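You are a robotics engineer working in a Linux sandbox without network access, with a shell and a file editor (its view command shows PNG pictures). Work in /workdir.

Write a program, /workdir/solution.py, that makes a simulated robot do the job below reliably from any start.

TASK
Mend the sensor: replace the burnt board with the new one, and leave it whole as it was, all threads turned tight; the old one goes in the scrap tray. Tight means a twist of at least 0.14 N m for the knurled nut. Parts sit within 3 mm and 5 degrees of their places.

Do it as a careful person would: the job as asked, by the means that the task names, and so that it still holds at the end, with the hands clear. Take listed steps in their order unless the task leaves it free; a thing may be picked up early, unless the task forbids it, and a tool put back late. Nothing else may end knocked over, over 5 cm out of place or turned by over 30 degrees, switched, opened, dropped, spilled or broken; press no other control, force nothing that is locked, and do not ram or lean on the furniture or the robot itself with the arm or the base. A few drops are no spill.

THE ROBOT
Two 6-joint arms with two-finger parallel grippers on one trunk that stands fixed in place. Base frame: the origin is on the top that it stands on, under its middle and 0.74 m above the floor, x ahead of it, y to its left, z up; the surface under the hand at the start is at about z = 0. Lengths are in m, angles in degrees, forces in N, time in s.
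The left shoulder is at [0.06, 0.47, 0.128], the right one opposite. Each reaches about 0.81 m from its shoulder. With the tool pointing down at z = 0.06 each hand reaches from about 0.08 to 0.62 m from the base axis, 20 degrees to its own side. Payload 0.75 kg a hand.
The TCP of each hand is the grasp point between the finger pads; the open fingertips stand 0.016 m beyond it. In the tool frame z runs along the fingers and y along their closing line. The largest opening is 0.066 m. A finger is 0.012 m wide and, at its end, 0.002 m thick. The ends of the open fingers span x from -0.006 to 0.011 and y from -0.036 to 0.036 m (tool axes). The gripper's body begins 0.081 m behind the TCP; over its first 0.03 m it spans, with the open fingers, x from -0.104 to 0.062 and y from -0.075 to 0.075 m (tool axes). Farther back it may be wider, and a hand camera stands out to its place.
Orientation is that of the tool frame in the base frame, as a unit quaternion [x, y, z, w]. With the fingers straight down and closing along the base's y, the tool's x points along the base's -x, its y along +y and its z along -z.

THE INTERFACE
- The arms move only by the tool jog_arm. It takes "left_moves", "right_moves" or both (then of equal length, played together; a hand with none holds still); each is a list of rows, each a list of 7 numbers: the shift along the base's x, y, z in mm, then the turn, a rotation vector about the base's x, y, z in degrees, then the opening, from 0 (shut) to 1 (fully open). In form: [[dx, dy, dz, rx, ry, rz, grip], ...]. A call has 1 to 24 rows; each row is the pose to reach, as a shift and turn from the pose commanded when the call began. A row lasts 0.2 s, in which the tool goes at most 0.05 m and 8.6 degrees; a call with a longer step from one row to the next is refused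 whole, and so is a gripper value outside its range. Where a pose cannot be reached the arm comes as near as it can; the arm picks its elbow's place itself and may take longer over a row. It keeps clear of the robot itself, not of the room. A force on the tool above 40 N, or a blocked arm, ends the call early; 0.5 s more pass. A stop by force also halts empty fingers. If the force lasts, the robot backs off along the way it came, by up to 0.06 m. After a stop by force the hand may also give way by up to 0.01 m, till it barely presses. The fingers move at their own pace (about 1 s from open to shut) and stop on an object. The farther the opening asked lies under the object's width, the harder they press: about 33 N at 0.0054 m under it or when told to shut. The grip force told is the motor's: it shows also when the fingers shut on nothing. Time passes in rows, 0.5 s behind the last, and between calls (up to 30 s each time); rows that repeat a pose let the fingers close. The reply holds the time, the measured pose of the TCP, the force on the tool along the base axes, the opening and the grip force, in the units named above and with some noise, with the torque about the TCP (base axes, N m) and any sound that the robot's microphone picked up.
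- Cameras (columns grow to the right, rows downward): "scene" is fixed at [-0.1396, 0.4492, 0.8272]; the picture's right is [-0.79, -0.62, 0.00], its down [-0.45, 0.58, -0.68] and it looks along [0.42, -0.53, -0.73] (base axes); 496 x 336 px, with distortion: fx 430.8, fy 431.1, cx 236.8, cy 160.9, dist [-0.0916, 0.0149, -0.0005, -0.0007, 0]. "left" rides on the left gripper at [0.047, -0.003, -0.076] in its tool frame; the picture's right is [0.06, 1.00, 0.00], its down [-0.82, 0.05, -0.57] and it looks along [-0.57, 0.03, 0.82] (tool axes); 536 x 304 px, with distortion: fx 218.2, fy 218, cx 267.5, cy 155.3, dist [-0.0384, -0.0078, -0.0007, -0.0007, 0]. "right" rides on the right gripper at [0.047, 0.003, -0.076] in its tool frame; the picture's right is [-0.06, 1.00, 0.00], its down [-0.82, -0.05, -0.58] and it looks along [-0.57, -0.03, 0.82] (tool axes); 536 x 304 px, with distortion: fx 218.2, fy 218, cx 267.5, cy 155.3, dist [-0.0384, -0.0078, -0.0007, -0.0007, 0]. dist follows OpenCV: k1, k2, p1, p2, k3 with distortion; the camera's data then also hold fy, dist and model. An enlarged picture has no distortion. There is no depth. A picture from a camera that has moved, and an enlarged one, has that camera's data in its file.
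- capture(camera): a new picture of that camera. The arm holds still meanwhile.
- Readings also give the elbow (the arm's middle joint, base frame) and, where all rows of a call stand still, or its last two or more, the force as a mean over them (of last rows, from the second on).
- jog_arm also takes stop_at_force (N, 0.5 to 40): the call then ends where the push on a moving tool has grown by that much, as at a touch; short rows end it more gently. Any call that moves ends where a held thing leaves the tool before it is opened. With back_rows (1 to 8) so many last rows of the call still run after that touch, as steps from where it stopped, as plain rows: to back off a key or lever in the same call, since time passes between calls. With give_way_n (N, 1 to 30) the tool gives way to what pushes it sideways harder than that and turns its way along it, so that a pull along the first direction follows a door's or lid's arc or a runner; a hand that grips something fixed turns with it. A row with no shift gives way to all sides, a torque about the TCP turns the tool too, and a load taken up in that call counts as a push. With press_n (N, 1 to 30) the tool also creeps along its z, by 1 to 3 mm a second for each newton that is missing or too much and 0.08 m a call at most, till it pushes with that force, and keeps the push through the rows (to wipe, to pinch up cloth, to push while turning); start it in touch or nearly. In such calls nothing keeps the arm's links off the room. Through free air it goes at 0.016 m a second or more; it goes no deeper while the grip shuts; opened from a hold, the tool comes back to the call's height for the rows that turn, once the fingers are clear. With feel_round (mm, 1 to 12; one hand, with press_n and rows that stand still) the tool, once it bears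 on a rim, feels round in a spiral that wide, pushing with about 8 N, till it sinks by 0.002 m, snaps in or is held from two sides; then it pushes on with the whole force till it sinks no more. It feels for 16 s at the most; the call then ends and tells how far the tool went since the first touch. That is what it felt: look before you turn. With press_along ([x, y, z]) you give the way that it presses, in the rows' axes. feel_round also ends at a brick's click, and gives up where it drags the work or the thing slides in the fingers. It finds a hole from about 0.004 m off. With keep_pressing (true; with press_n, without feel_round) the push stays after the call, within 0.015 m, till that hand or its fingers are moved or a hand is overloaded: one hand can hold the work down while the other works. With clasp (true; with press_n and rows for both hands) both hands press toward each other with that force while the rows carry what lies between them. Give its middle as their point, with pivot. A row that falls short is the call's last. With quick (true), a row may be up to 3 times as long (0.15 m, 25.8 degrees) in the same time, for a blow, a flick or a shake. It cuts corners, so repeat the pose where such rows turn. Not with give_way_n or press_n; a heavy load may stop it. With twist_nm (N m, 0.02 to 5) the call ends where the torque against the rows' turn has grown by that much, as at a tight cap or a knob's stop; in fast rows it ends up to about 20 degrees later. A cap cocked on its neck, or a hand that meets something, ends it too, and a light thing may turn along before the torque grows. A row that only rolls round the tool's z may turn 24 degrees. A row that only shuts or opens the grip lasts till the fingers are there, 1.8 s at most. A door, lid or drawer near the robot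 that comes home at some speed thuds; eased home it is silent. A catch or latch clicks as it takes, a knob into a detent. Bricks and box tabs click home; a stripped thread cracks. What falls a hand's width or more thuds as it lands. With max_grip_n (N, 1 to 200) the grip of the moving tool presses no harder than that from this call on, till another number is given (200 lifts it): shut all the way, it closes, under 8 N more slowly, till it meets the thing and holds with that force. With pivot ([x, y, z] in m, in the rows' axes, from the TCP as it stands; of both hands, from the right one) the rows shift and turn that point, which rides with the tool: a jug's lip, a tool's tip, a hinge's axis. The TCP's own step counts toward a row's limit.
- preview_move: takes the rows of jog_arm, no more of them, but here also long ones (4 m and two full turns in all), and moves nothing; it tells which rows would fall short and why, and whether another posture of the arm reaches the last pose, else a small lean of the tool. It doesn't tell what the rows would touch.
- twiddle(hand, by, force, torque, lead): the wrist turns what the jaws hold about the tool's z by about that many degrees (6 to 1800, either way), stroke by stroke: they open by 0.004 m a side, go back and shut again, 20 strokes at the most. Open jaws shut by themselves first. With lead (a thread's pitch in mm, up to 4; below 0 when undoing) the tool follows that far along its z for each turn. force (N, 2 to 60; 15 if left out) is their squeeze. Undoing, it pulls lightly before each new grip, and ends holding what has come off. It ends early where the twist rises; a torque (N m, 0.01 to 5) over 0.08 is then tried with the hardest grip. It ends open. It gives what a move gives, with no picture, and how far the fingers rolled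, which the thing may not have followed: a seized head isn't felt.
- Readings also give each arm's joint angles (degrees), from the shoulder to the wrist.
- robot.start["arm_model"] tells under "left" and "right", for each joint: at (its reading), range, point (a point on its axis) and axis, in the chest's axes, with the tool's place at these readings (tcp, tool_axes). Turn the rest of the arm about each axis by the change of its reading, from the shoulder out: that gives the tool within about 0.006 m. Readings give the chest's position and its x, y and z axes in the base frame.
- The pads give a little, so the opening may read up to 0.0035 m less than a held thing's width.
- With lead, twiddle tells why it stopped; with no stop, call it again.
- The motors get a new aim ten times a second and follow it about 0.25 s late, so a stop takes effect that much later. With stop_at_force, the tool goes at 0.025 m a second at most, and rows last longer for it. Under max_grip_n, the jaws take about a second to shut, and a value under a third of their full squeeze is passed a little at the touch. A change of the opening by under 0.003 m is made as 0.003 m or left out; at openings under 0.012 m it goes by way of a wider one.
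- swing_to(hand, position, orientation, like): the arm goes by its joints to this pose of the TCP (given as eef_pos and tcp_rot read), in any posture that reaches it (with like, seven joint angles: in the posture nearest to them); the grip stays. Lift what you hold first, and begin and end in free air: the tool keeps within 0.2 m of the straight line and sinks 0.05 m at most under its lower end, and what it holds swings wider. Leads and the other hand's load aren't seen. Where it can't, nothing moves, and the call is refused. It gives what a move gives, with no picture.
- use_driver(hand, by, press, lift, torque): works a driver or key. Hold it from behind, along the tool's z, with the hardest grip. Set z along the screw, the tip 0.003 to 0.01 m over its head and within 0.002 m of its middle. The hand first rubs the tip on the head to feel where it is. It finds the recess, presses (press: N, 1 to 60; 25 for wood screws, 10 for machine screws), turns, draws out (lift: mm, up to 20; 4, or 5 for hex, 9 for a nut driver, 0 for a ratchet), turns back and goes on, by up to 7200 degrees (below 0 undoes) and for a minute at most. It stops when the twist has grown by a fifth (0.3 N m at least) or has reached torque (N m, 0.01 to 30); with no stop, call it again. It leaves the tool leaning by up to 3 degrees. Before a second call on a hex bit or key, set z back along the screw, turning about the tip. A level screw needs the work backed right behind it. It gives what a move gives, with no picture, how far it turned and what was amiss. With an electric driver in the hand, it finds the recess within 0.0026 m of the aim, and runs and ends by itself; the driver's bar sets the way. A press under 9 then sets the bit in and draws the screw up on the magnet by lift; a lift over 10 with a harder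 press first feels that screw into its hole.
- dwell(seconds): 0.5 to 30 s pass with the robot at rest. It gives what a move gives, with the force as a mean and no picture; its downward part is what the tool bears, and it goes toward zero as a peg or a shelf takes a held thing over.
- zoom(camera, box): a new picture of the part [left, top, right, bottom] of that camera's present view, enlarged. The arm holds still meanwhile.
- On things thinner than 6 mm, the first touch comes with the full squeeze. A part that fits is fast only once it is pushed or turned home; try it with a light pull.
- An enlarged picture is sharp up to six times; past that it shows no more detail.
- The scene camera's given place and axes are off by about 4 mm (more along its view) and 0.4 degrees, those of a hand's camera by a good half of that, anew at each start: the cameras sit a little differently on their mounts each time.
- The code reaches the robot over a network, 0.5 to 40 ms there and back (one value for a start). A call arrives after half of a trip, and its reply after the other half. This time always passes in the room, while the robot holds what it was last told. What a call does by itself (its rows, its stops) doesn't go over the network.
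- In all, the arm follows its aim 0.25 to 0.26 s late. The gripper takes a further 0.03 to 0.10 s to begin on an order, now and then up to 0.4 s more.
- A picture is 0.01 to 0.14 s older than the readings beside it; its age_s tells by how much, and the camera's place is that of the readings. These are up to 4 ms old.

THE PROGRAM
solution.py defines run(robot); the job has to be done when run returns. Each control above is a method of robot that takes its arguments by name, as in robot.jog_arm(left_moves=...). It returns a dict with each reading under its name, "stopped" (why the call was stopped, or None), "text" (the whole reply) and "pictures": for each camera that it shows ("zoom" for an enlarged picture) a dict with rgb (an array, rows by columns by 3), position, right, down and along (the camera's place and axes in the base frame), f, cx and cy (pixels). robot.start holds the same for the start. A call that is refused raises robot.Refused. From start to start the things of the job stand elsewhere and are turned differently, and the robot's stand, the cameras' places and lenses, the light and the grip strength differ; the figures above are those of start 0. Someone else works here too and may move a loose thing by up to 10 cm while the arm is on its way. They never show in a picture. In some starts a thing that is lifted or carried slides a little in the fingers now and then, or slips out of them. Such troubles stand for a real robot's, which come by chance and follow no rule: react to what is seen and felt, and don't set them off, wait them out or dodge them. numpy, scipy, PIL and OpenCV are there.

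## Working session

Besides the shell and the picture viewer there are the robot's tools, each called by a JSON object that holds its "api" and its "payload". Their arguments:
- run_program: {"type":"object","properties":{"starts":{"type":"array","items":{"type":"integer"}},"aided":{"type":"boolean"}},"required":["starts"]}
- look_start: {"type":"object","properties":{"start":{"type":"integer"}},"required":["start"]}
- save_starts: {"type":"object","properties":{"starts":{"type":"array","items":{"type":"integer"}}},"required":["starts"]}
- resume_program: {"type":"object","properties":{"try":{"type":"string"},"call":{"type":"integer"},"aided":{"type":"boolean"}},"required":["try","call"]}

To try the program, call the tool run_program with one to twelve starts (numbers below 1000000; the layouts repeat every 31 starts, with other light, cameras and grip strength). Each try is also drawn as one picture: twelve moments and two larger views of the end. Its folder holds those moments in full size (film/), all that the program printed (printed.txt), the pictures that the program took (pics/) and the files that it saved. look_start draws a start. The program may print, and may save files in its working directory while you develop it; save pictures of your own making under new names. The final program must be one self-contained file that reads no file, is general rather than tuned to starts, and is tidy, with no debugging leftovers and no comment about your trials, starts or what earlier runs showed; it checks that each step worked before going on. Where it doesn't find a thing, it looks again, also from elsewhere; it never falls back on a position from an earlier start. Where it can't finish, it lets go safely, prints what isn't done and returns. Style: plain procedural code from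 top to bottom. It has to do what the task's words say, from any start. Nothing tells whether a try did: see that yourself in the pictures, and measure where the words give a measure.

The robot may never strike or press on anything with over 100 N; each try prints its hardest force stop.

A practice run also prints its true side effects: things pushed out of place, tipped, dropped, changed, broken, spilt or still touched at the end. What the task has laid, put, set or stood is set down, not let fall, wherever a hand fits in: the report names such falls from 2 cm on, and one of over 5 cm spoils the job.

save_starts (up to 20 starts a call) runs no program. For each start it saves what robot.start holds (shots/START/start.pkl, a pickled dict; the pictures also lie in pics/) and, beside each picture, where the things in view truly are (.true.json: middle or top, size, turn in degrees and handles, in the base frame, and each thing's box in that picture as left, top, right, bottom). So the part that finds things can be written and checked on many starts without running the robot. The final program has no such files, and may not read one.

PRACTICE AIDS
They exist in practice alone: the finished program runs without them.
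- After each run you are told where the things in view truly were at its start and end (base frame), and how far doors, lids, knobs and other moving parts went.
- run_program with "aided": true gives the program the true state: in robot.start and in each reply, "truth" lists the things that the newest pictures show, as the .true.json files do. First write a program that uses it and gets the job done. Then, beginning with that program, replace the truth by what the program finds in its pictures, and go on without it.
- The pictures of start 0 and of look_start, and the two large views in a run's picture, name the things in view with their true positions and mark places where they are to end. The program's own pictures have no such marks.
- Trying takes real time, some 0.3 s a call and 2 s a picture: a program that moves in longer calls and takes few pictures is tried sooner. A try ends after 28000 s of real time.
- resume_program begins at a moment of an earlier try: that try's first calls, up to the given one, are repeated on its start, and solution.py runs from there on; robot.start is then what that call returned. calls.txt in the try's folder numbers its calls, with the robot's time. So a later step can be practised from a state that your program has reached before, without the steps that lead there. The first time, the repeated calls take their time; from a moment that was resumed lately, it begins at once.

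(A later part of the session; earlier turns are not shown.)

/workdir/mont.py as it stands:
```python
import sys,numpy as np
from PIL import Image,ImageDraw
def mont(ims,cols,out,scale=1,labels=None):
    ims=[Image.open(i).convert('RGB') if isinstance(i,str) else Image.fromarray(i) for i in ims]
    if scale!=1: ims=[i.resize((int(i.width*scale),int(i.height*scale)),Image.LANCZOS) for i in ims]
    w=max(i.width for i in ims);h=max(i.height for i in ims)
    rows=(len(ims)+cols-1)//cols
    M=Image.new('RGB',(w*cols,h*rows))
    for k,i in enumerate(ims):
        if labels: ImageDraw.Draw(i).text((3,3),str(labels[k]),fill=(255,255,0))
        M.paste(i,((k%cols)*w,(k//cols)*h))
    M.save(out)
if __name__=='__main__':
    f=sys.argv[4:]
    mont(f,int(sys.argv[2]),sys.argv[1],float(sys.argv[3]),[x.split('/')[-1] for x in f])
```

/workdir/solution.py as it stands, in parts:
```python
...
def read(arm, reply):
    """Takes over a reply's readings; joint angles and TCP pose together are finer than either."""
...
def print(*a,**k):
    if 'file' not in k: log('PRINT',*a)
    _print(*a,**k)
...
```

```bash
cd /workdir; grep -v -E "cand|watch|   rec .*tilt" runs/059_start3104/log.txt | cut -c1-190 | head -70
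```

```text
[7 236]  located right sensor (151.7 16.1 0.4 47.4) [(157, 20, 0, -133.0, 0)] {'far nut': 67.0} 6
[10 238]    rec 0.69 n119 (2.5 4.0 -2.8) yaw 144 tipped 90
[10 238]  askew near nut None [(180, -12, 16, 166.0, 90), (132, -8, 67, -133.0, 0)]
[29 266]    rec 0.85 n95 (-2.1 -0.6 -8.4) yaw -0 tipped 0
[29 266]  askew near nut None [(180, -12, 16, 166.0, 90), (132, -8, 67, -133.0, 0)]
[31 267]    rec 0.46 n130 (15.1 9.3 1.3) yaw 34 tipped 90
[31 267]  askew near nut None [(180, -12, 16, 166.0, 90), (132, -8, 67, -133.0, 0)]
[33 269]    rec 0.79 n134 (-0.6 -1.1 4.2) yaw 76 tipped 90
[35 271]    rec 0.70 n101 (0.7 1.6 -3.9) yaw -103 tipped 90
[35 271]  askew near nut (174.9 -13.1 15.9 0.0 0.0) [(180, -12, 16, 166.0, 90), (132, -8, 67, -133.0, 0)]
[35 271]  located right near nut (174.9 -13.1 15.9 -102.8) [(180, -12, 16, 166.0, 90), (132, -8, 67, -133.0, 0)]  6
[36 271]  spot near nut (240.0 -70.0 -134.2)
[36 271]   down (175.6 -13.8 38.9) open 32
[39 276]   settle True (-0.5 -0.8 1.3 0.3 -0.1 0.2)
[40 278]   go z23 (5.4 -1.1 2.0 0.2 0.0 -0.1) F(1.2 -1.1 5.3) Tz0.11 w31.9 
[45 281]   settle False (3.8 -1.4 -0.6 0.4 1.4 -0.8)
[47 283]   shut near nut (178.7 -15.7 38.4) F(7.1 -5.9 0.8) Tz0.18 w12.3 
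[48 287]   go z94 (-27.6 8.7 -2.4 0.1 1.0 1.5) F(-0.4 1.3 -5.1) Tz0.03 w12.3 
[49 288]   go z105 (-25.2 5.9 -2.3 0.1 0.9 1.7) F(-0.1 0.7 -5.2) Tz0.04 w12.3 
[52 292]   grasp True (-6.4 -0.3 -22.2 0.9 2.6 -1.5) [(278, -36, 39, 51.0, 91), (124, -5, 67, -137.0, 0)] [(152, 21, 0, -137.0, 0)]
[54 296]   go z5 (-0.2 0.2 0.9 0.0 -0.3 0.0) F(-4.2 -6.6 3.4) Tz0.01 w12.3 
[58 302]   go z30 (-4.8 -1.7 4.7 0.4 1.1 0.4) F(2.4 7.5 -3.5) Tz-0.11 w42.3 
[59 302] PRINT Trying again: the near nut is not where it was set down
[63 308]   go z132 (7.1 0.5 -4.5 -0.2 -2.1 -2.0) F(-1.2 -9.4 -1.8) Tz-0.03 w66.1 
[70 312]  located right sensor (146.0 18.0 0.1 43.4) [(152, 21, 0, -137.0, 0)] {'far nut': 67.0} 6
[73 315]    rec 0.73 n104 (-0.5 -1.4 -2.2) yaw -43 tipped 90
[75 316]    rec 0.59 n96 (-0.4 -6.0 -2.6) yaw -139 tipped 90
[80 321]    rec 0.69 n104 (0.8 9.0 -2.3) yaw -40 tipped 90
[82 322]    rec 0.61 n96 (-0.4 -5.8 -2.9) yaw -138 tipped 90
[85 326]    rec 0.32 n100 (7.9 -9.2 -12.5) yaw -45 tipped 90
[85 326]  askew near nut None [(276, -37, -4, 46.0, 90), (124, -5, 67, -137.0, 0)]
[102 350]    rec 0.74 n104 (-0.8 9.4 -2.7) yaw -41 tipped 90
[103 352]   go z47 (0.1 -0.1 10.8 1.0 -0.5 -0.1) F(0.7 1.2 2.0) Tz0.03 w66.1 
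[104 352]    rec 0.57 n106 (0.6 0.2 0.0) yaw -42 tipped 90
[104 352]  located right near nut (271.6 -38.5 -2.7 -41.6) [(276, -37, -4, 46.0, 90), (124, -5, 67, -137.0, 0)]  6
[105 352]  spot near nut (240.0 -70.0 -134.2)
[105 352]   down (270.1 -37.2 16.3) open 42
[111 360]   settle True (0.4 1.0 1.4 0.5 -0.5 0.1)
[112 361]   go z0 (0.6 1.3 1.2 0.3 0.0 -0.1) F(0.5 0.7 2.7) Tz0.05 w42.0 
[115 364]   settle True (0.3 0.8 0.9 0.2 0.1 -0.0)
[117 366]   shut near nut (270.5 -36.9 17.4) F(1.4 1.9 0.3) Tz-0.02 w17.4 
[118 367]   go z16 (-1.0 -1.7 -4.0 -0.8 0.4 0.0) F(0.5 0.7 -5.1) Tz0.00 w18.5 
[119 368]   go z105 (-0.5 0.1 -6.0 -0.8 0.4 -0.2) F(0.4 1.4 -3.8) Tz-0.03 w17.4 
[122 373]   grasp True (1.6 0.1 -19.5 0.0 -0.9 -0.1) [(278, -34, 42, -41.0, 92), (124, -5, 67, -137.0, 0)] [(152, 21, 0, -137.0, 0)]
[124 377]   go z2 (0.8 -0.0 -0.1 0.2 -0.3 -0.0) F(-0.7 -0.3 2.7) Tz-0.04 w17.4 
[128 382]   go z30 (-5.2 -0.4 3.8 0.2 1.1 0.7) F(1.7 7.9 -3.1) Tz-0.09 w42.6 
[131 383]   down (269.0 -43.9 22.3) open 42
[134 386]   settle True (0.4 -0.6 2.7 0.2 -0.3 -0.0)
[135 387]   go z6 (0.4 0.3 0.2 0.1 0.1 0.5) F(-3.3 -4.6 3.1) Tz-0.13 w42.6 
[135 387]   settle True (0.4 0.3 0.2 0.1 0.1 0.5)
[137 389]   shut near nut (269.2 -43.8 22.0) F(-0.9 0.0 0.2) Tz-0.07 w17.6 
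[139 394]   roll 180 wr117 sl-5.2 (275.0 -42.4 75.9) F(3.4 5.9 -4.0) Tz-0.05 w17.6 
[141 398]   go z2 (-0.6 0.1 1.8 0.3 -0.3 0.1) F(0.6 0.1 6.0) Tz0.00 w17.6 
[144 402]  turned over near nut
[147 409]    rec 0.92 n97 (2.3 2.0 -0.6) yaw -134 tipped 0
[149 411]    rec 0.95 n94 (0.5 0.1 0.3) yaw -134 tipped 0
[149 411]  located right near nut (274.9 -35.8 -0.3 -134.2) [(280, -34, 0, 69.0, 0), (124, -5, 67, -137.0, 0)]  6
[150 411]  spot near nut (190.0 -70.0 -108.0)
[150 411]   down (275.8 -34.0 18.7) open 42
[151 413]   settle True (0.4 0.9 3.0 0.0 -0.0 0.1)
[152 414]   go z3 (0.7 0.6 1.3 0.0 -0.2 -0.1) F(1.4 2.1 3.5) Tz0.02 w41.7 
[154 416]   settle True (0.1 0.6 -0.6 0.3 0.1 0.0)
[156 418]   shut near nut (276.7 -32.3 18.5) F(3.2 4.5 0.2) Tz0.08 w18.8 
[157 419]   go z18 (-0.0 1.1 -2.2 -0.1 0.2 -0.0) F(0.1 1.4 -6.0) Tz0.01 w18.8 
[161 423]   grasp True (3.8 0.2 -18.2 0.2 0.5 0.0) [(196, -68, 42, 77.0, 0), (124, -5, 67, -137.0, 0)] [(152, 21, 0, -137.0, 0)]
[163 426]   go z1 (0.5 -0.2 1.4 0.1 -0.1 -0.0) F(0.1 0.4 4.6) Tz0.01 w18.8 
[168 430]    rec 0.85 n96 (-0.7 -0.2 -0.5) yaw -108 tipped 0
[168 430]  located right near nut (189.8 -70.5 -0.5 -108.0) [(195, -68, 0, 77.0, 0), (124, -5, 67, -137.0, 0)]  6
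[168 430] DONE [(195, -68, 0, 77.0, 0), (124, -5, 67, -137.0, 0)] [(152, 21, 0, -137.0, 0)]
[168 430] PRINT The sensor is mended, both nuts are tight and the burnt board is in the scrap tray.
```

```bash
cd /workdir && cat src/*.py > solution.py && python3 -m py_compile solution.py && awk 'length>120' solution.py | wc -l && grep -n -i -E "truth|pickle|open\(|imwrite|debug|TODO|off_trunk" solution.py; python3 - <<'E'
import ast,builtins
t=ast.parse(open('/workdir/solution.py').read())
defs={n.name for n in t.body if isinstance(n,(ast.FunctionDef,ast.ClassDef))}
names={n.id for n in ast.walk(t) if isinstance(n,ast.Name) and isinstance(n.ctx,ast.Load)}
stored={n.id for n in ast.walk(t) if isinstance(n,ast.Name) and isinstance(n.ctx,ast.Store)}|{a.arg for a in ast.walk(t) if isinstance(a,ast.arg)}|{n.name for n in ast.walk(t) if isinstance(n,(ast.FunctionDef,ast.ExceptHandler))}
print('unused',defs-names); print('unknown',names-defs-stored-set(dir(builtins)))
E
rm -rf old/src_060; cp -r src old/src_060; cp solution.py old/solution_060_clean.py; md5sum solution.py
```

```text
0
unused {'run'}
unknown {'inv', 'ndimage', 'Rotation', 'cv2', 'norm', 'np', 'least_squares'}
67e1edc1d20ad2225228fc3ae5afa584  solution.py
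```

{"api": "run_program", "payload": {"starts": [3410,3412,3413,3414,3418,3419,3422,3426,3429,3432,3434,3438], "aided": false}}

```text
start 3410: the program ran to its end; ended at 1077 s after 927 calls; force stops 0; side effects: none; picture: runs/060_start3410/film.png
truly, at the start (base frame, m): sensor base middle [0.186, 0.066, 0.041], turned -121.0 degrees; board middle [0.33, 0.262, 0.008], turned -96.0 degrees; lamp frame middle [0.186, 0.066, 0.036], turned -121.0 degrees; acrylic window middle [0.186, 0.066, 0.047], turned -121.0 degrees; gel carrier middle [0.186, 0.066, 0.06], turned -121.0 degrees; sensor bezel middle [0.186, 0.066, 0.063], turned -121.0 degrees; knurled nut middle [0.205, 0.098, 0.073], turned -121.0 degrees; knurled nut middle [0.166, 0.033, 0.073], turned -121.0 degrees; burnt board middle [0.186, 0.066, 0.028], turned -121.0 degrees; scrap top [0.312, -0.246, 0.004], turned -110.0 degrees; touch sensor leaflet middle [0.534, 0.088, 0.133], turned -81.0 degrees; scrap tray middle [0.312, -0.246, 0.013], turned -110.0 degrees; backdrop cloth middle [0.324, 0.508, 0.02], its own corners [[0.223, 0.583, 0.005], [0.269, 0.487, 0.001], [0.374, 0.417, 0.001], [0.364, 0.628, 0.001]], 28% lying open
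truly, at the end (base frame, m): sensor base middle [0.184, 0.067, 0.041], turned -123.0 degrees; board middle [0.184, 0.068, 0.027], turned -123.0 degrees; lamp frame middle [0.183, 0.066, 0.036], turned -124.0 degrees; acrylic window middle [0.184, 0.066, 0.047], turned -124.0 degrees; gel carrier middle [0.184, 0.067, 0.06], turned -124.0 degrees; sensor bezel middle [0.184, 0.067, 0.063], turned -124.0 degrees; knurled nut middle [0.205, 0.099, 0.073], turned 122.0 degrees; knurled nut middle [0.163, 0.035, 0.073], turned 128.0 degrees; burnt board middle [0.313, -0.246, 0.012], turned -110.0 degrees; scrap top [0.312, -0.246, 0.004], turned -110.0 degrees; backdrop cloth middle [0.324, 0.508, 0.02], its own corners [[0.223, 0.583, 0.005], [0.269, 0.487, 0.001], [0.374, 0.417, 0.001], [0.364, 0.628, 0.001]], 28% lying open; scrap tray middle [0.312, -0.246, 0.013], turned -110.0 degrees
The sensor is mended, both nuts are tight and the burnt board is in the scrap tray.

start 3412: the program ran to its end; ended at 1104 s after 949 calls; force stops 0; side effects: none; picture: runs/060_start3412/film.png
truly, at the start (base frame, m): sensor base middle [0.144, -0.151, 0.041], turned -133.0 degrees; board middle [0.311, 0.21, 0.008], turned -89.0 degrees; lamp frame middle [0.144, -0.151, 0.036], turned -133.0 degrees; acrylic window middle [0.144, -0.151, 0.047], turned -133.0 degrees; gel carrier middle [0.144, -0.151, 0.06], turned -133.0 degrees; sensor bezel middle [0.144, -0.151, 0.063], turned -133.0 degrees; knurled nut middle [0.171, -0.123, 0.073], turned -133.0 degrees; knurled nut middle [0.118, -0.179, 0.073], turned -133.0 degrees; burnt board middle [0.144, -0.151, 0.028], turned -133.0 degrees; scrap top [0.334, -0.361, 0.004], turned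 -120.0 degrees; backdrop cloth middle [0.324, 0.408, 0.02], its own corners [[0.223, 0.483, 0.005], [0.269, 0.387, 0.001], [0.374, 0.317, 0.001], [0.364, 0.528, 0.001]], 28% lying open; scrap tray middle [0.334, -0.361, 0.013], turned -120.0 degrees
truly, at the end (base frame, m): sensor base middle [0.145, -0.152, 0.041], turned -133.0 degrees; board middle [0.145, -0.152, 0.027], turned -134.0 degrees; lamp frame middle [0.145, -0.151, 0.036], turned -133.0 degrees; acrylic window middle [0.145, -0.151, 0.047], turned -133.0 degrees; gel carrier middle [0.145, -0.152, 0.06], turned -134.0 degrees; sensor bezel middle [0.145, -0.152, 0.063], turned -134.0 degrees; knurled nut middle [0.171, -0.124, 0.073], turned 133.0 degrees; knurled nut middle [0.119, -0.179, 0.073], turned 146.0 degrees; burnt board middle [0.334, -0.362, 0.012], turned -120.0 degrees; scrap top [0.334, -0.361, 0.004], turned -120.0 degrees; backdrop cloth middle [0.324, 0.408, 0.02], its own corners [[0.223, 0.483, 0.005], [0.269, 0.387, 0.001], [0.374, 0.317, 0.001], [0.364, 0.528, 0.001]], 28% lying open; scrap tray middle [0.334, -0.361, 0.013], turned -120.0 degrees
The sensor is mended, both nuts are tight and the burnt board is in the scrap tray.

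start 3413: the program ran to its end; ended at 1138 s after 981 calls; force stops 0; side effects: none; picture: runs/060_start3413/film.png
truly, at the start (base frame, m): sensor base middle [0.222, 0.017, 0.041], turned -112.0 degrees; board middle [0.328, 0.316, 0.008], turned -89.0 degrees; lamp frame middle [0.222, 0.017, 0.036], turned -112.0 degrees; acrylic window middle [0.222, 0.017, 0.047], turned -112.0 degrees; gel carrier middle [0.222, 0.017, 0.06], turned -112.0 degrees; sensor bezel middle [0.222, 0.017, 0.063], turned -112.0 degrees; knurled nut middle [0.236, 0.053, 0.073], turned -112.0 degrees; knurled nut middle [0.208, -0.018, 0.073], turned -112.0 degrees; burnt board middle [0.222, 0.017, 0.028], turned -112.0 degrees; scrap top [0.319, -0.239, 0.004], turned -67.0 degrees; touch sensor leaflet middle [0.531, 0.128, 0.133], turned -83.0 degrees; scrap tray middle [0.319, -0.239, 0.013], turned -67.0 degrees; backdrop cloth middle [0.324, 0.508, 0.02], its own corners [[0.223, 0.583, 0.005], [0.269, 0.487, 0.001], [0.374, 0.417, 0.001], [0.364, 0.628, 0.001]], 28% lying open
truly, at the end (base frame, m): sensor base middle [0.219, 0.019, 0.041], turned -115.0 degrees; board middle [0.218, 0.019, 0.027], turned -115.0 degrees; lamp frame middle [0.218, 0.02, 0.036], turned -115.0 degrees; acrylic window middle [0.219, 0.019, 0.047], turned -115.0 degrees; gel carrier middle [0.219, 0.019, 0.06], turned -115.0 degrees; sensor bezel middle [0.219, 0.019, 0.063], turned -115.0 degrees; knurled nut middle [0.235, 0.054, 0.073], turned 105.0 degrees; knurled nut middle [0.203, -0.015, 0.073], turned 139.0 degrees; burnt board middle [0.321, -0.238, 0.012], turned -68.0 degrees; scrap top [0.32, -0.239, 0.004], turned -67.0 degrees; backdrop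 cloth middle [0.324, 0.508, 0.02], its own corners [[0.223, 0.583, 0.005], [0.269, 0.487, 0.001], [0.374, 0.417, 0.001], [0.364, 0.628, 0.001]], 28% lying open; scrap tray middle [0.32, -0.239, 0.013], turned -67.0 degrees
The sensor is mended, both nuts are tight and the burnt board is in the scrap tray.

start 3414: the program ran to its end; ended at 1375 s after 1175 calls; force stops 0; side effects: none; picture: runs/060_start3414/film.png
truly, at the start (base frame, m): sensor base middle [0.154, 0.017, 0.041], turned -131.0 degrees; board middle [0.32, 0.257, 0.008], turned -103.0 degrees; lamp frame middle [0.154, 0.017, 0.036], turned -131.0 degrees; acrylic window middle [0.154, 0.017, 0.047], turned -131.0 degrees; gel carrier middle [0.154, 0.017, 0.06], turned -131.0 degrees; sensor bezel middle [0.154, 0.017, 0.063], turned -131.0 degrees; knurled nut middle [0.179, 0.046, 0.073], turned -131.0 degrees; knurled nut middle [0.129, -0.012, 0.073], turned -131.0 degrees; burnt board middle [0.154, 0.017, 0.028], turned -131.0 degrees; scrap top [0.333, -0.24, 0.004], turned -101.0 degrees; touch sensor leaflet middle [0.541, 0.124, 0.133], turned -104.0 degrees; scrap tray middle [0.333, -0.24, 0.013], turned -101.0 degrees; backdrop cloth middle [0.324, 0.508, 0.02], its own corners [[0.223, 0.583, 0.005], [0.269, 0.487, 0.001], [0.374, 0.417, 0.001], [0.364, 0.628, 0.001]], 28% lying open
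truly, at the end (base frame, m): sensor base middle [0.157, 0.011, 0.041], turned -135.0 degrees; board middle [0.156, 0.012, 0.027], turned -135.0 degrees; lamp frame middle [0.157, 0.011, 0.036], turned -135.0 degrees; acrylic window middle [0.157, 0.011, 0.047], turned -135.0 degrees; gel carrier middle [0.157, 0.011, 0.06], turned -136.0 degrees; sensor bezel middle [0.157, 0.012, 0.063], turned -135.0 degrees; knurled nut middle [0.184, 0.038, 0.073], turned 130.0 degrees; knurled nut middle [0.13, -0.015, 0.073], turned 134.0 degrees; burnt board middle [0.335, -0.224, 0.012], turned -101.0 degrees; scrap top [0.333, -0.24, 0.004], turned -101.0 degrees; backdrop cloth middle [0.324, 0.508, 0.02], its own corners [[0.223, 0.583, 0.005], [0.269, 0.487, 0.001], [0.374, 0.417, 0.001], [0.364, 0.628, 0.001]], 28% lying open; scrap tray middle [0.333, -0.24, 0.013], turned -101.0 degrees
Trying again: the fingers did not get the window
Trying again: the window is not where it was
The sensor is mended, both nuts are tight and the burnt board is in the scrap tray.

start 3418: the program ran to its end; ended at 1078 s after 918 calls; force stops 0; side effects: none; picture: runs/060_start3418/film.png
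truly, at the start (base frame, m): sensor base middle [0.156, 0.015, 0.041], turned -130.0 degrees; board middle [0.332, 0.251, 0.008], turned -107.0 degrees; lamp frame middle [0.156, 0.015, 0.036], turned -130.0 degrees; acrylic window middle [0.156, 0.015, 0.047], turned -130.0 degrees; gel carrier middle [0.156, 0.015, 0.06], turned -130.0 degrees; sensor bezel middle [0.156, 0.015, 0.063], turned -130.0 degrees; knurled nut middle [0.18, 0.044, 0.073], turned -130.0 degrees; knurled nut middle [0.131, -0.014, 0.073], turned -130.0 degrees; burnt board middle [0.156, 0.015, 0.028], turned -130.0 degrees; scrap top [0.299, -0.201, 0.004], turned -113.0 degrees; scrap tray middle [0.299, -0.201, 0.013], turned -113.0 degrees; touch sensor leaflet middle [0.53, 0.041, 0.133], turned -97.0 degrees
truly, at the end (base frame, m): sensor base middle [0.157, 0.014, 0.041], turned -130.0 degrees; board middle [0.158, 0.014, 0.027], turned -130.0 degrees; lamp frame middle [0.158, 0.014, 0.036], turned -130.0 degrees; acrylic window middle [0.157, 0.014, 0.047], turned -130.0 degrees; gel carrier middle [0.157, 0.014, 0.06], turned -130.0 degrees; sensor bezel middle [0.158, 0.015, 0.063], turned -130.0 degrees; knurled nut middle [0.182, 0.043, 0.073], turned 134.0 degrees; knurled nut middle [0.133, -0.015, 0.073], turned 120.0 degrees; burnt board middle [0.299, -0.202, 0.012], turned -113.0 degrees; scrap top [0.299, -0.201, 0.004], turned -113.0 degrees; backdrop cloth middle [0.324, 0.508, 0.02], its own corners [[0.223, 0.583, 0.005], [0.269, 0.487, 0.001], [0.374, 0.417, 0.001], [0.364, 0.628, 0.001]], 28% lying open; scrap tray middle [0.299, -0.201, 0.013], turned -113.0 degrees
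The sensor is mended, both nuts are tight and the burnt board is in the scrap tray.

start 3419: the program ran to its end; ended at 1126 s after 924 calls; force stops 0; side effects: none; picture: runs/060_start3419/film.png
truly, at the start (base frame, m): sensor base middle [0.143, 0.142, 0.041], turned -139.0 degrees; board middle [0.29, 0.269, 0.008], turned -106.0 degrees; lamp frame middle [0.143, 0.142, 0.036], turned -139.0 degrees; acrylic window middle [0.143, 0.142, 0.047], turned -139.0 degrees; gel carrier middle [0.143, 0.142, 0.06], turned -139.0 degrees; sensor bezel middle [0.143, 0.142, 0.063], turned -139.0 degrees; knurled nut middle [0.171, 0.167, 0.073], turned -139.0 degrees; knurled nut middle [0.114, 0.117, 0.073], turned -139.0 degrees; burnt board middle [0.143, 0.142, 0.028], turned -139.0 degrees; scrap top [0.333, -0.124, 0.004], turned -83.0 degrees; backdrop cloth middle [0.324, 0.508, 0.02], its own corners [[0.223, 0.583, 0.005], [0.269, 0.487, 0.001], [0.374, 0.417, 0.001], [0.364, 0.628, 0.001]], 28% lying open; scrap tray middle [0.333, -0.124, 0.013], turned -83.0 degrees
truly, at the end (base frame, m): sensor base middle [0.141, 0.143, 0.041], turned -140.0 degrees; board middle [0.141, 0.143, 0.027], turned -140.0 degrees; lamp frame middle [0.141, 0.143, 0.036], turned -140.0 degrees; acrylic window middle [0.141, 0.143, 0.047], turned -140.0 degrees; gel carrier middle [0.14, 0.143, 0.06], turned -140.0 degrees; sensor bezel middle [0.141, 0.143, 0.063], turned -140.0 degrees; knurled nut middle [0.17, 0.168, 0.073], turned 95.0 degrees; knurled nut middle [0.112, 0.119, 0.073], turned 128.0 degrees; burnt board middle [0.331, -0.125, 0.012], turned -82.0 degrees; scrap top [0.333, -0.124, 0.004], turned -83.0 degrees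; backdrop cloth middle [0.324, 0.508, 0.02], its own corners [[0.223, 0.583, 0.005], [0.269, 0.487, 0.001], [0.374, 0.417, 0.001], [0.364, 0.628, 0.001]], 28% lying open
The sensor is mended, both nuts are tight and the burnt board is in the scrap tray.

start 3422: the program ran to its end; ended at 1113 s after 934 calls; force stops 0; side effects: none; picture: runs/060_start3422/film.png
truly, at the start (base frame, m): sensor base middle [0.157, 0.077, 0.041], turned -126.0 degrees; board middle [0.32, 0.244, 0.008], turned -105.0 degrees; lamp frame middle [0.157, 0.077, 0.036], turned -126.0 degrees; acrylic window middle [0.157, 0.077, 0.047], turned -126.0 degrees; gel carrier middle [0.157, 0.077, 0.06], turned -126.0 degrees; sensor bezel middle [0.157, 0.077, 0.063], turned -126.0 degrees; burnt board middle [0.157, 0.077, 0.028], turned -126.0 degrees; scrap top [0.301, -0.188, 0.004], turned -129.0 degrees; scrap tray middle [0.301, -0.188, 0.013], turned -129.0 degrees; backdrop cloth middle [0.324, 0.458, 0.02], its own corners [[0.223, 0.533, 0.005], [0.269, 0.437, 0.001], [0.374, 0.367, 0.001], [0.364, 0.578, 0.001]], 28% lying open; touch sensor leaflet middle [0.54, 0.126, 0.133], turned -89.0 degrees
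truly, at the end (base frame, m): sensor base middle [0.156, 0.077, 0.041], turned -127.0 degrees; board middle [0.156, 0.078, 0.027], turned -127.0 degrees; lamp frame middle [0.156, 0.076, 0.036], turned -127.0 degrees; acrylic window middle [0.155, 0.077, 0.047], turned -127.0 degrees; gel carrier middle [0.156, 0.077, 0.06], turned -127.0 degrees; sensor bezel middle [0.156, 0.077, 0.063], turned -127.0 degrees; knurled nut middle [0.179, 0.108, 0.073], turned 109.0 degrees; knurled nut middle [0.133, 0.047, 0.073], turned 120.0 degrees; burnt board middle [0.301, -0.189, 0.012], turned -129.0 degrees; scrap top [0.301, -0.188, 0.004], turned -129.0 degrees; backdrop cloth middle [0.324, 0.458, 0.02], its own corners [[0.223, 0.533, 0.005], [0.269, 0.437, 0.001], [0.374, 0.367, 0.001], [0.364, 0.578, 0.001]], 28% lying open; scrap tray middle [0.301, -0.188, 0.013], turned -129.0 degrees
The sensor is mended, both nuts are tight and the burnt board is in the scrap tray.

start 3426: the program ran to its end; ended at 1214 s after 999 calls; force stops 0; side effects: none; picture: runs/060_start3426/film.png
truly, at the start (base frame, m): sensor base middle [0.11, 0.196, 0.041], turned -137.0 degrees; board middle [0.294, 0.298, 0.008], turned -90.0 degrees; lamp frame middle [0.11, 0.196, 0.036], turned -137.0 degrees; acrylic window middle [0.11, 0.196, 0.047], turned -137.0 degrees; gel carrier middle [0.11, 0.196, 0.06], turned -137.0 degrees; sensor bezel middle [0.11, 0.196, 0.063], turned -137.0 degrees; knurled nut middle [0.138, 0.222, 0.073], turned -137.0 degrees; knurled nut middle [0.083, 0.17, 0.073], turned -137.0 degrees; burnt board middle [0.11, 0.196, 0.028], turned -137.0 degrees; scrap top [0.268, -0.2, 0.004], turned -60.0 degrees; backdrop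 cloth middle [0.324, 0.508, 0.02], its own corners [[0.223, 0.583, 0.005], [0.269, 0.487, 0.001], [0.374, 0.417, 0.001], [0.364, 0.628, 0.001]], 28% lying open; scrap tray middle [0.268, -0.2, 0.013], turned -60.0 degrees; touch sensor leaflet middle [0.554, 0.133, 0.133], turned -92.0 degrees
truly, at the end (base frame, m): sensor base middle [0.11, 0.197, 0.041], turned -137.0 degrees; board middle [0.11, 0.197, 0.027], turned -137.0 degrees; lamp frame middle [0.111, 0.197, 0.036], turned -137.0 degrees; acrylic window middle [0.11, 0.197, 0.047], turned -138.0 degrees; gel carrier middle [0.11, 0.197, 0.06], turned -137.0 degrees; sensor bezel middle [0.11, 0.198, 0.063], turned -137.0 degrees; knurled nut middle [0.138, 0.223, 0.073], turned 110.0 degrees; knurled nut middle [0.082, 0.171, 0.073], turned 114.0 degrees; burnt board middle [0.268, -0.199, 0.012], turned -60.0 degrees; scrap top [0.268, -0.2, 0.004], turned -60.0 degrees; backdrop cloth middle [0.324, 0.508, 0.02], its own corners [[0.223, 0.583, 0.005], [0.269, 0.487, 0.001], [0.374, 0.417, 0.001], [0.364, 0.628, 0.001]], 28% lying open; scrap tray middle [0.268, -0.2, 0.013], turned -60.0 degrees
Trying again: the burnt board slipped from the fingers
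The sensor is mended, both nuts are tight and the burnt board is in the scrap tray.

start 3429: the program ran to its end; ended at 4266 s after 2826 calls; force stops 1, the hardest at 44 N; side effects: none; picture: runs/060_start3429/film.png
truly, at the start (base frame, m): sensor base middle [0.154, 0.129, 0.041], turned -127.0 degrees; board middle [0.327, 0.257, 0.008], turned -106.0 degrees; lamp frame middle [0.154, 0.129, 0.036], turned -127.0 degrees; acrylic window middle [0.154, 0.129, 0.047], turned -127.0 degrees; gel carrier middle [0.154, 0.129, 0.06], turned -127.0 degrees; sensor bezel middle [0.154, 0.129, 0.063], turned -127.0 degrees; knurled nut middle [0.176, 0.159, 0.073], turned -127.0 degrees; knurled nut middle [0.131, 0.098, 0.073], turned -127.0 degrees; burnt board middle [0.154, 0.129, 0.028], turned -127.0 degrees; scrap top [0.289, -0.173, 0.004], turned -90.0 degrees; scrap tray middle [0.289, -0.173, 0.013], turned -90.0 degrees; backdrop cloth middle [0.324, 0.508, 0.02], its own corners [[0.223, 0.583, 0.005], [0.269, 0.487, 0.001], [0.374, 0.417, 0.001], [0.364, 0.628, 0.001]], 28% lying open; touch sensor leaflet middle [0.541, 0.151, 0.133], turned -87.0 degrees
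truly, at the end (base frame, m): sensor base middle [0.153, 0.129, 0.041], turned -127.0 degrees; board middle [0.153, 0.13, 0.028], turned -127.0 degrees; lamp frame middle [0.153, 0.129, 0.036], turned -127.0 degrees; acrylic window middle [0.154, 0.129, 0.047], turned -127.0 degrees; gel carrier middle [0.153, 0.129, 0.06], turned -127.0 degrees; sensor bezel middle [0.153, 0.128, 0.063], turned -127.0 degrees; knurled nut middle [0.176, 0.159, 0.073], turned 141.0 degrees; knurled nut middle [0.13, 0.1, 0.073], turned -38.0 degrees; burnt board middle [0.288, -0.173, 0.012], turned -91.0 degrees; scrap top [0.289, -0.173, 0.004], turned -90.0 degrees; backdrop cloth middle [0.324, 0.508, 0.02], its own corners [[0.223, 0.583, 0.005], [0.269, 0.487, 0.001], [0.374, 0.417, 0.001], [0.364, 0.628, 0.001]], 28% lying open; scrap tray middle [0.289, -0.173, 0.013], turned -90.0 degrees; touch sensor leaflet middle [0.541, 0.151, 0.133], turned -87.0 degrees
Trying again: the window slipped from the fingers
Trying again: the bezel slipped from the fingers
Trying again: the far nut does not sit straight in the fingers
Trying again: the fingers met something on their way down
Trying again: the far nut is not down and tight
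Trying again: the far nut is not down and tight
Trying again: the far nut is not down and tight
Trying again: the far nut is not down and tight
Trying again: the far nut is not down and tight
Trying again: the far nut is not down and tight
Trying again: the far nut is not down and tight
Trying again: the far nut is not down and tight
Stopped: too many mishaps with the far nut. Not done: the far nut is not on the sensor.

start 3432: the program ran to its end; ended at 1244 s after 1039 calls; force stops 0; side effects: none; picture: runs/060_start3432/film.png
truly, at the start (base frame, m): sensor base middle [0.195, -0.071, 0.041], turned -93.0 degrees; board middle [0.308, 0.287, 0.008], turned -91.0 degrees; lamp frame middle [0.195, -0.071, 0.036], turned -93.0 degrees; acrylic window middle [0.195, -0.071, 0.047], turned -93.0 degrees; gel carrier middle [0.195, -0.071, 0.06], turned -93.0 degrees; sensor bezel middle [0.195, -0.071, 0.063], turned -93.0 degrees; knurled nut middle [0.197, -0.033, 0.073], turned -93.0 degrees; knurled nut middle [0.193, -0.109, 0.073], turned -93.0 degrees; burnt board middle [0.195, -0.071, 0.028], turned -93.0 degrees; scrap top [0.327, -0.144, 0.004], turned -83.0 degrees; scrap tray middle [0.327, -0.144, 0.013], turned -83.0 degrees; touch sensor leaflet middle [0.547, -0.029, 0.133], turned -103.0 degrees
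truly, at the end (base frame, m): sensor base middle [0.195, -0.071, 0.041], turned -93.0 degrees; board middle [0.195, -0.071, 0.027], turned -93.0 degrees; lamp frame middle [0.195, -0.07, 0.036], turned -93.0 degrees; acrylic window middle [0.195, -0.07, 0.047], turned -93.0 degrees; gel carrier middle [0.195, -0.071, 0.06], turned -93.0 degrees; sensor bezel middle [0.195, -0.07, 0.063], turned -94.0 degrees; knurled nut middle [0.197, -0.033, 0.073], turned -129.0 degrees; knurled nut middle [0.193, -0.109, 0.073], turned -152.0 degrees; burnt board middle [0.326, -0.143, 0.012], turned -83.0 degrees; scrap top [0.327, -0.144, 0.004], turned -83.0 degrees; backdrop cloth middle [0.324, 0.508, 0.02], its own corners [[0.223, 0.583, 0.005], [0.269, 0.487, 0.001], [0.374, 0.417, 0.001], [0.364, 0.628, 0.001]], 28% lying open; scrap tray middle [0.327, -0.144, 0.013], turned -83.0 degrees
Trying again: the new board slipped from the fingers
Trying again: the new board is not where it was
The sensor is mended, both nuts are tight and the burnt board is in the scrap tray.

start 3434: the program ran to its end; ended at 1175 s after 1022 calls; force stops 0; side effects: none; picture: runs/060_start3434/film.png
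truly, at the start (base frame, m): sensor base middle [0.16, 0.079, 0.041], turned -118.0 degrees; board middle [0.287, 0.242, 0.008], turned -99.0 degrees; lamp frame middle [0.16, 0.079, 0.036], turned -118.0 degrees; acrylic window middle [0.16, 0.079, 0.047], turned -118.0 degrees; gel carrier middle [0.16, 0.079, 0.06], turned -118.0 degrees; sensor bezel middle [0.16, 0.079, 0.063], turned -118.0 degrees; knurled nut middle [0.178, 0.113, 0.073], turned -118.0 degrees; burnt board middle [0.16, 0.079, 0.028], turned -118.0 degrees; scrap top [0.319, -0.107, 0.004], turned -81.0 degrees; scrap tray middle [0.319, -0.107, 0.013], turned -81.0 degrees; touch sensor leaflet middle [0.552, 0.149, 0.133], turned -88.0 degrees; backdrop cloth middle [0.324, 0.508, 0.02], its own corners [[0.223, 0.583, 0.005], [0.269, 0.487, 0.001], [0.374, 0.417, 0.001], [0.364, 0.628, 0.001]], 28% lying open
truly, at the end (base frame, m): sensor base middle [0.159, 0.081, 0.041], turned -119.0 degrees; board middle [0.159, 0.08, 0.027], turned -119.0 degrees; lamp frame middle [0.159, 0.08, 0.036], turned -119.0 degrees; acrylic window middle [0.158, 0.08, 0.047], turned -119.0 degrees; gel carrier middle [0.159, 0.081, 0.06], turned -119.0 degrees; sensor bezel middle [0.159, 0.081, 0.063], turned -120.0 degrees; knurled nut middle [0.177, 0.114, 0.073], turned 126.0 degrees; knurled nut middle [0.14, 0.047, 0.073], turned 121.0 degrees; burnt board middle [0.317, -0.107, 0.012], turned -81.0 degrees; scrap top [0.316, -0.107, 0.004], turned -81.0 degrees; backdrop cloth middle [0.324, 0.508, 0.02], its own corners [[0.223, 0.583, 0.005], [0.269, 0.487, 0.001], [0.374, 0.417, 0.001], [0.364, 0.628, 0.001]], 28% lying open
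Trying again: the burnt board slipped from the fingers
The sensor is mended, both nuts are tight and the burnt board is in the scrap tray.

start 3438: the program ran to its end; ended at 1087 s after 892 calls; force stops 0; side effects: none; picture: runs/060_start3438/film.png
truly, at the start (base frame, m): sensor base middle [0.205, 0.095, 0.041], turned -107.0 degrees; board middle [0.336, 0.293, 0.008], turned -100.0 degrees; lamp frame middle [0.205, 0.095, 0.036], turned -107.0 degrees; acrylic window middle [0.205, 0.095, 0.047], turned -107.0 degrees; gel carrier middle [0.205, 0.095, 0.06], turned -107.0 degrees; sensor bezel middle [0.205, 0.095, 0.063], turned -107.0 degrees; knurled nut middle [0.216, 0.131, 0.073], turned -107.0 degrees; knurled nut middle [0.194, 0.059, 0.073], turned -107.0 degrees; burnt board middle [0.205, 0.095, 0.028], turned -107.0 degrees; scrap top [0.317, -0.2, 0.004], turned -75.0 degrees; scrap tray middle [0.317, -0.2, 0.013], turned -75.0 degrees; touch sensor leaflet middle [0.561, 0.012, 0.133], turned -105.0 degrees; backdrop cloth middle [0.324, 0.508, 0.02], its own corners [[0.223, 0.583, 0.005], [0.269, 0.487, 0.001], [0.374, 0.417, 0.001], [0.364, 0.628, 0.001]], 28% lying open
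truly, at the end (base frame, m): sensor base middle [0.203, 0.096, 0.041], turned -108.0 degrees; board middle [0.202, 0.096, 0.027], turned -108.0 degrees; lamp frame middle [0.203, 0.095, 0.036], turned -108.0 degrees; acrylic window middle [0.202, 0.095, 0.047], turned -108.0 degrees; gel carrier middle [0.203, 0.095, 0.06], turned -108.0 degrees; sensor bezel middle [0.203, 0.095, 0.063], turned -108.0 degrees; knurled nut middle [0.214, 0.132, 0.073], turned 155.0 degrees; knurled nut middle [0.191, 0.06, 0.073], turned 151.0 degrees; burnt board middle [0.319, -0.198, 0.012], turned -74.0 degrees; scrap top [0.317, -0.2, 0.004], turned -75.0 degrees; backdrop cloth middle [0.324, 0.508, 0.02], its own corners [[0.223, 0.583, 0.005], [0.269, 0.487, 0.001], [0.374, 0.417, 0.001], [0.364, 0.628, 0.001]], 28% lying open; scrap tray middle [0.317, -0.2, 0.013], turned -75.0 degrees
The sensor is mended, both nuts are tight and the burnt board is in the scrap tray.
```

```bash
cd /workdir; md5sum solution.py runs/060_start3438/solution.py; ls runs/060_start3429/pics | grep zoom.png | sort -n | tail -n 3; python3 mont.py m.png 2 1.0 $(ls runs/060_start3429/pics/*_zoom.png | sort -t/ -k4 -n | tail -n 2) $(ls runs/060_start3438/pics/*_zoom.png | sort -t/ -k4 -n | tail -n 2)
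```

```text
67e1edc1d20ad2225228fc3ae5afa584  solution.py
67e1edc1d20ad2225228fc3ae5afa584  runs/060_start3438/solution.py
2882_zoom.png
2887_zoom.png
2899_zoom.png
```

View /workdir/m.png

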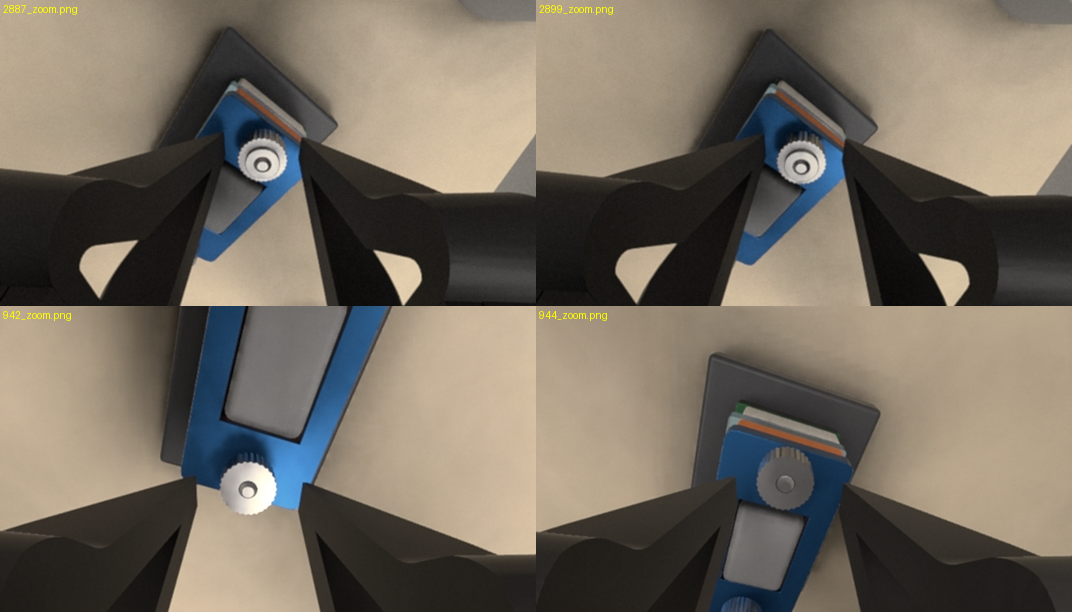

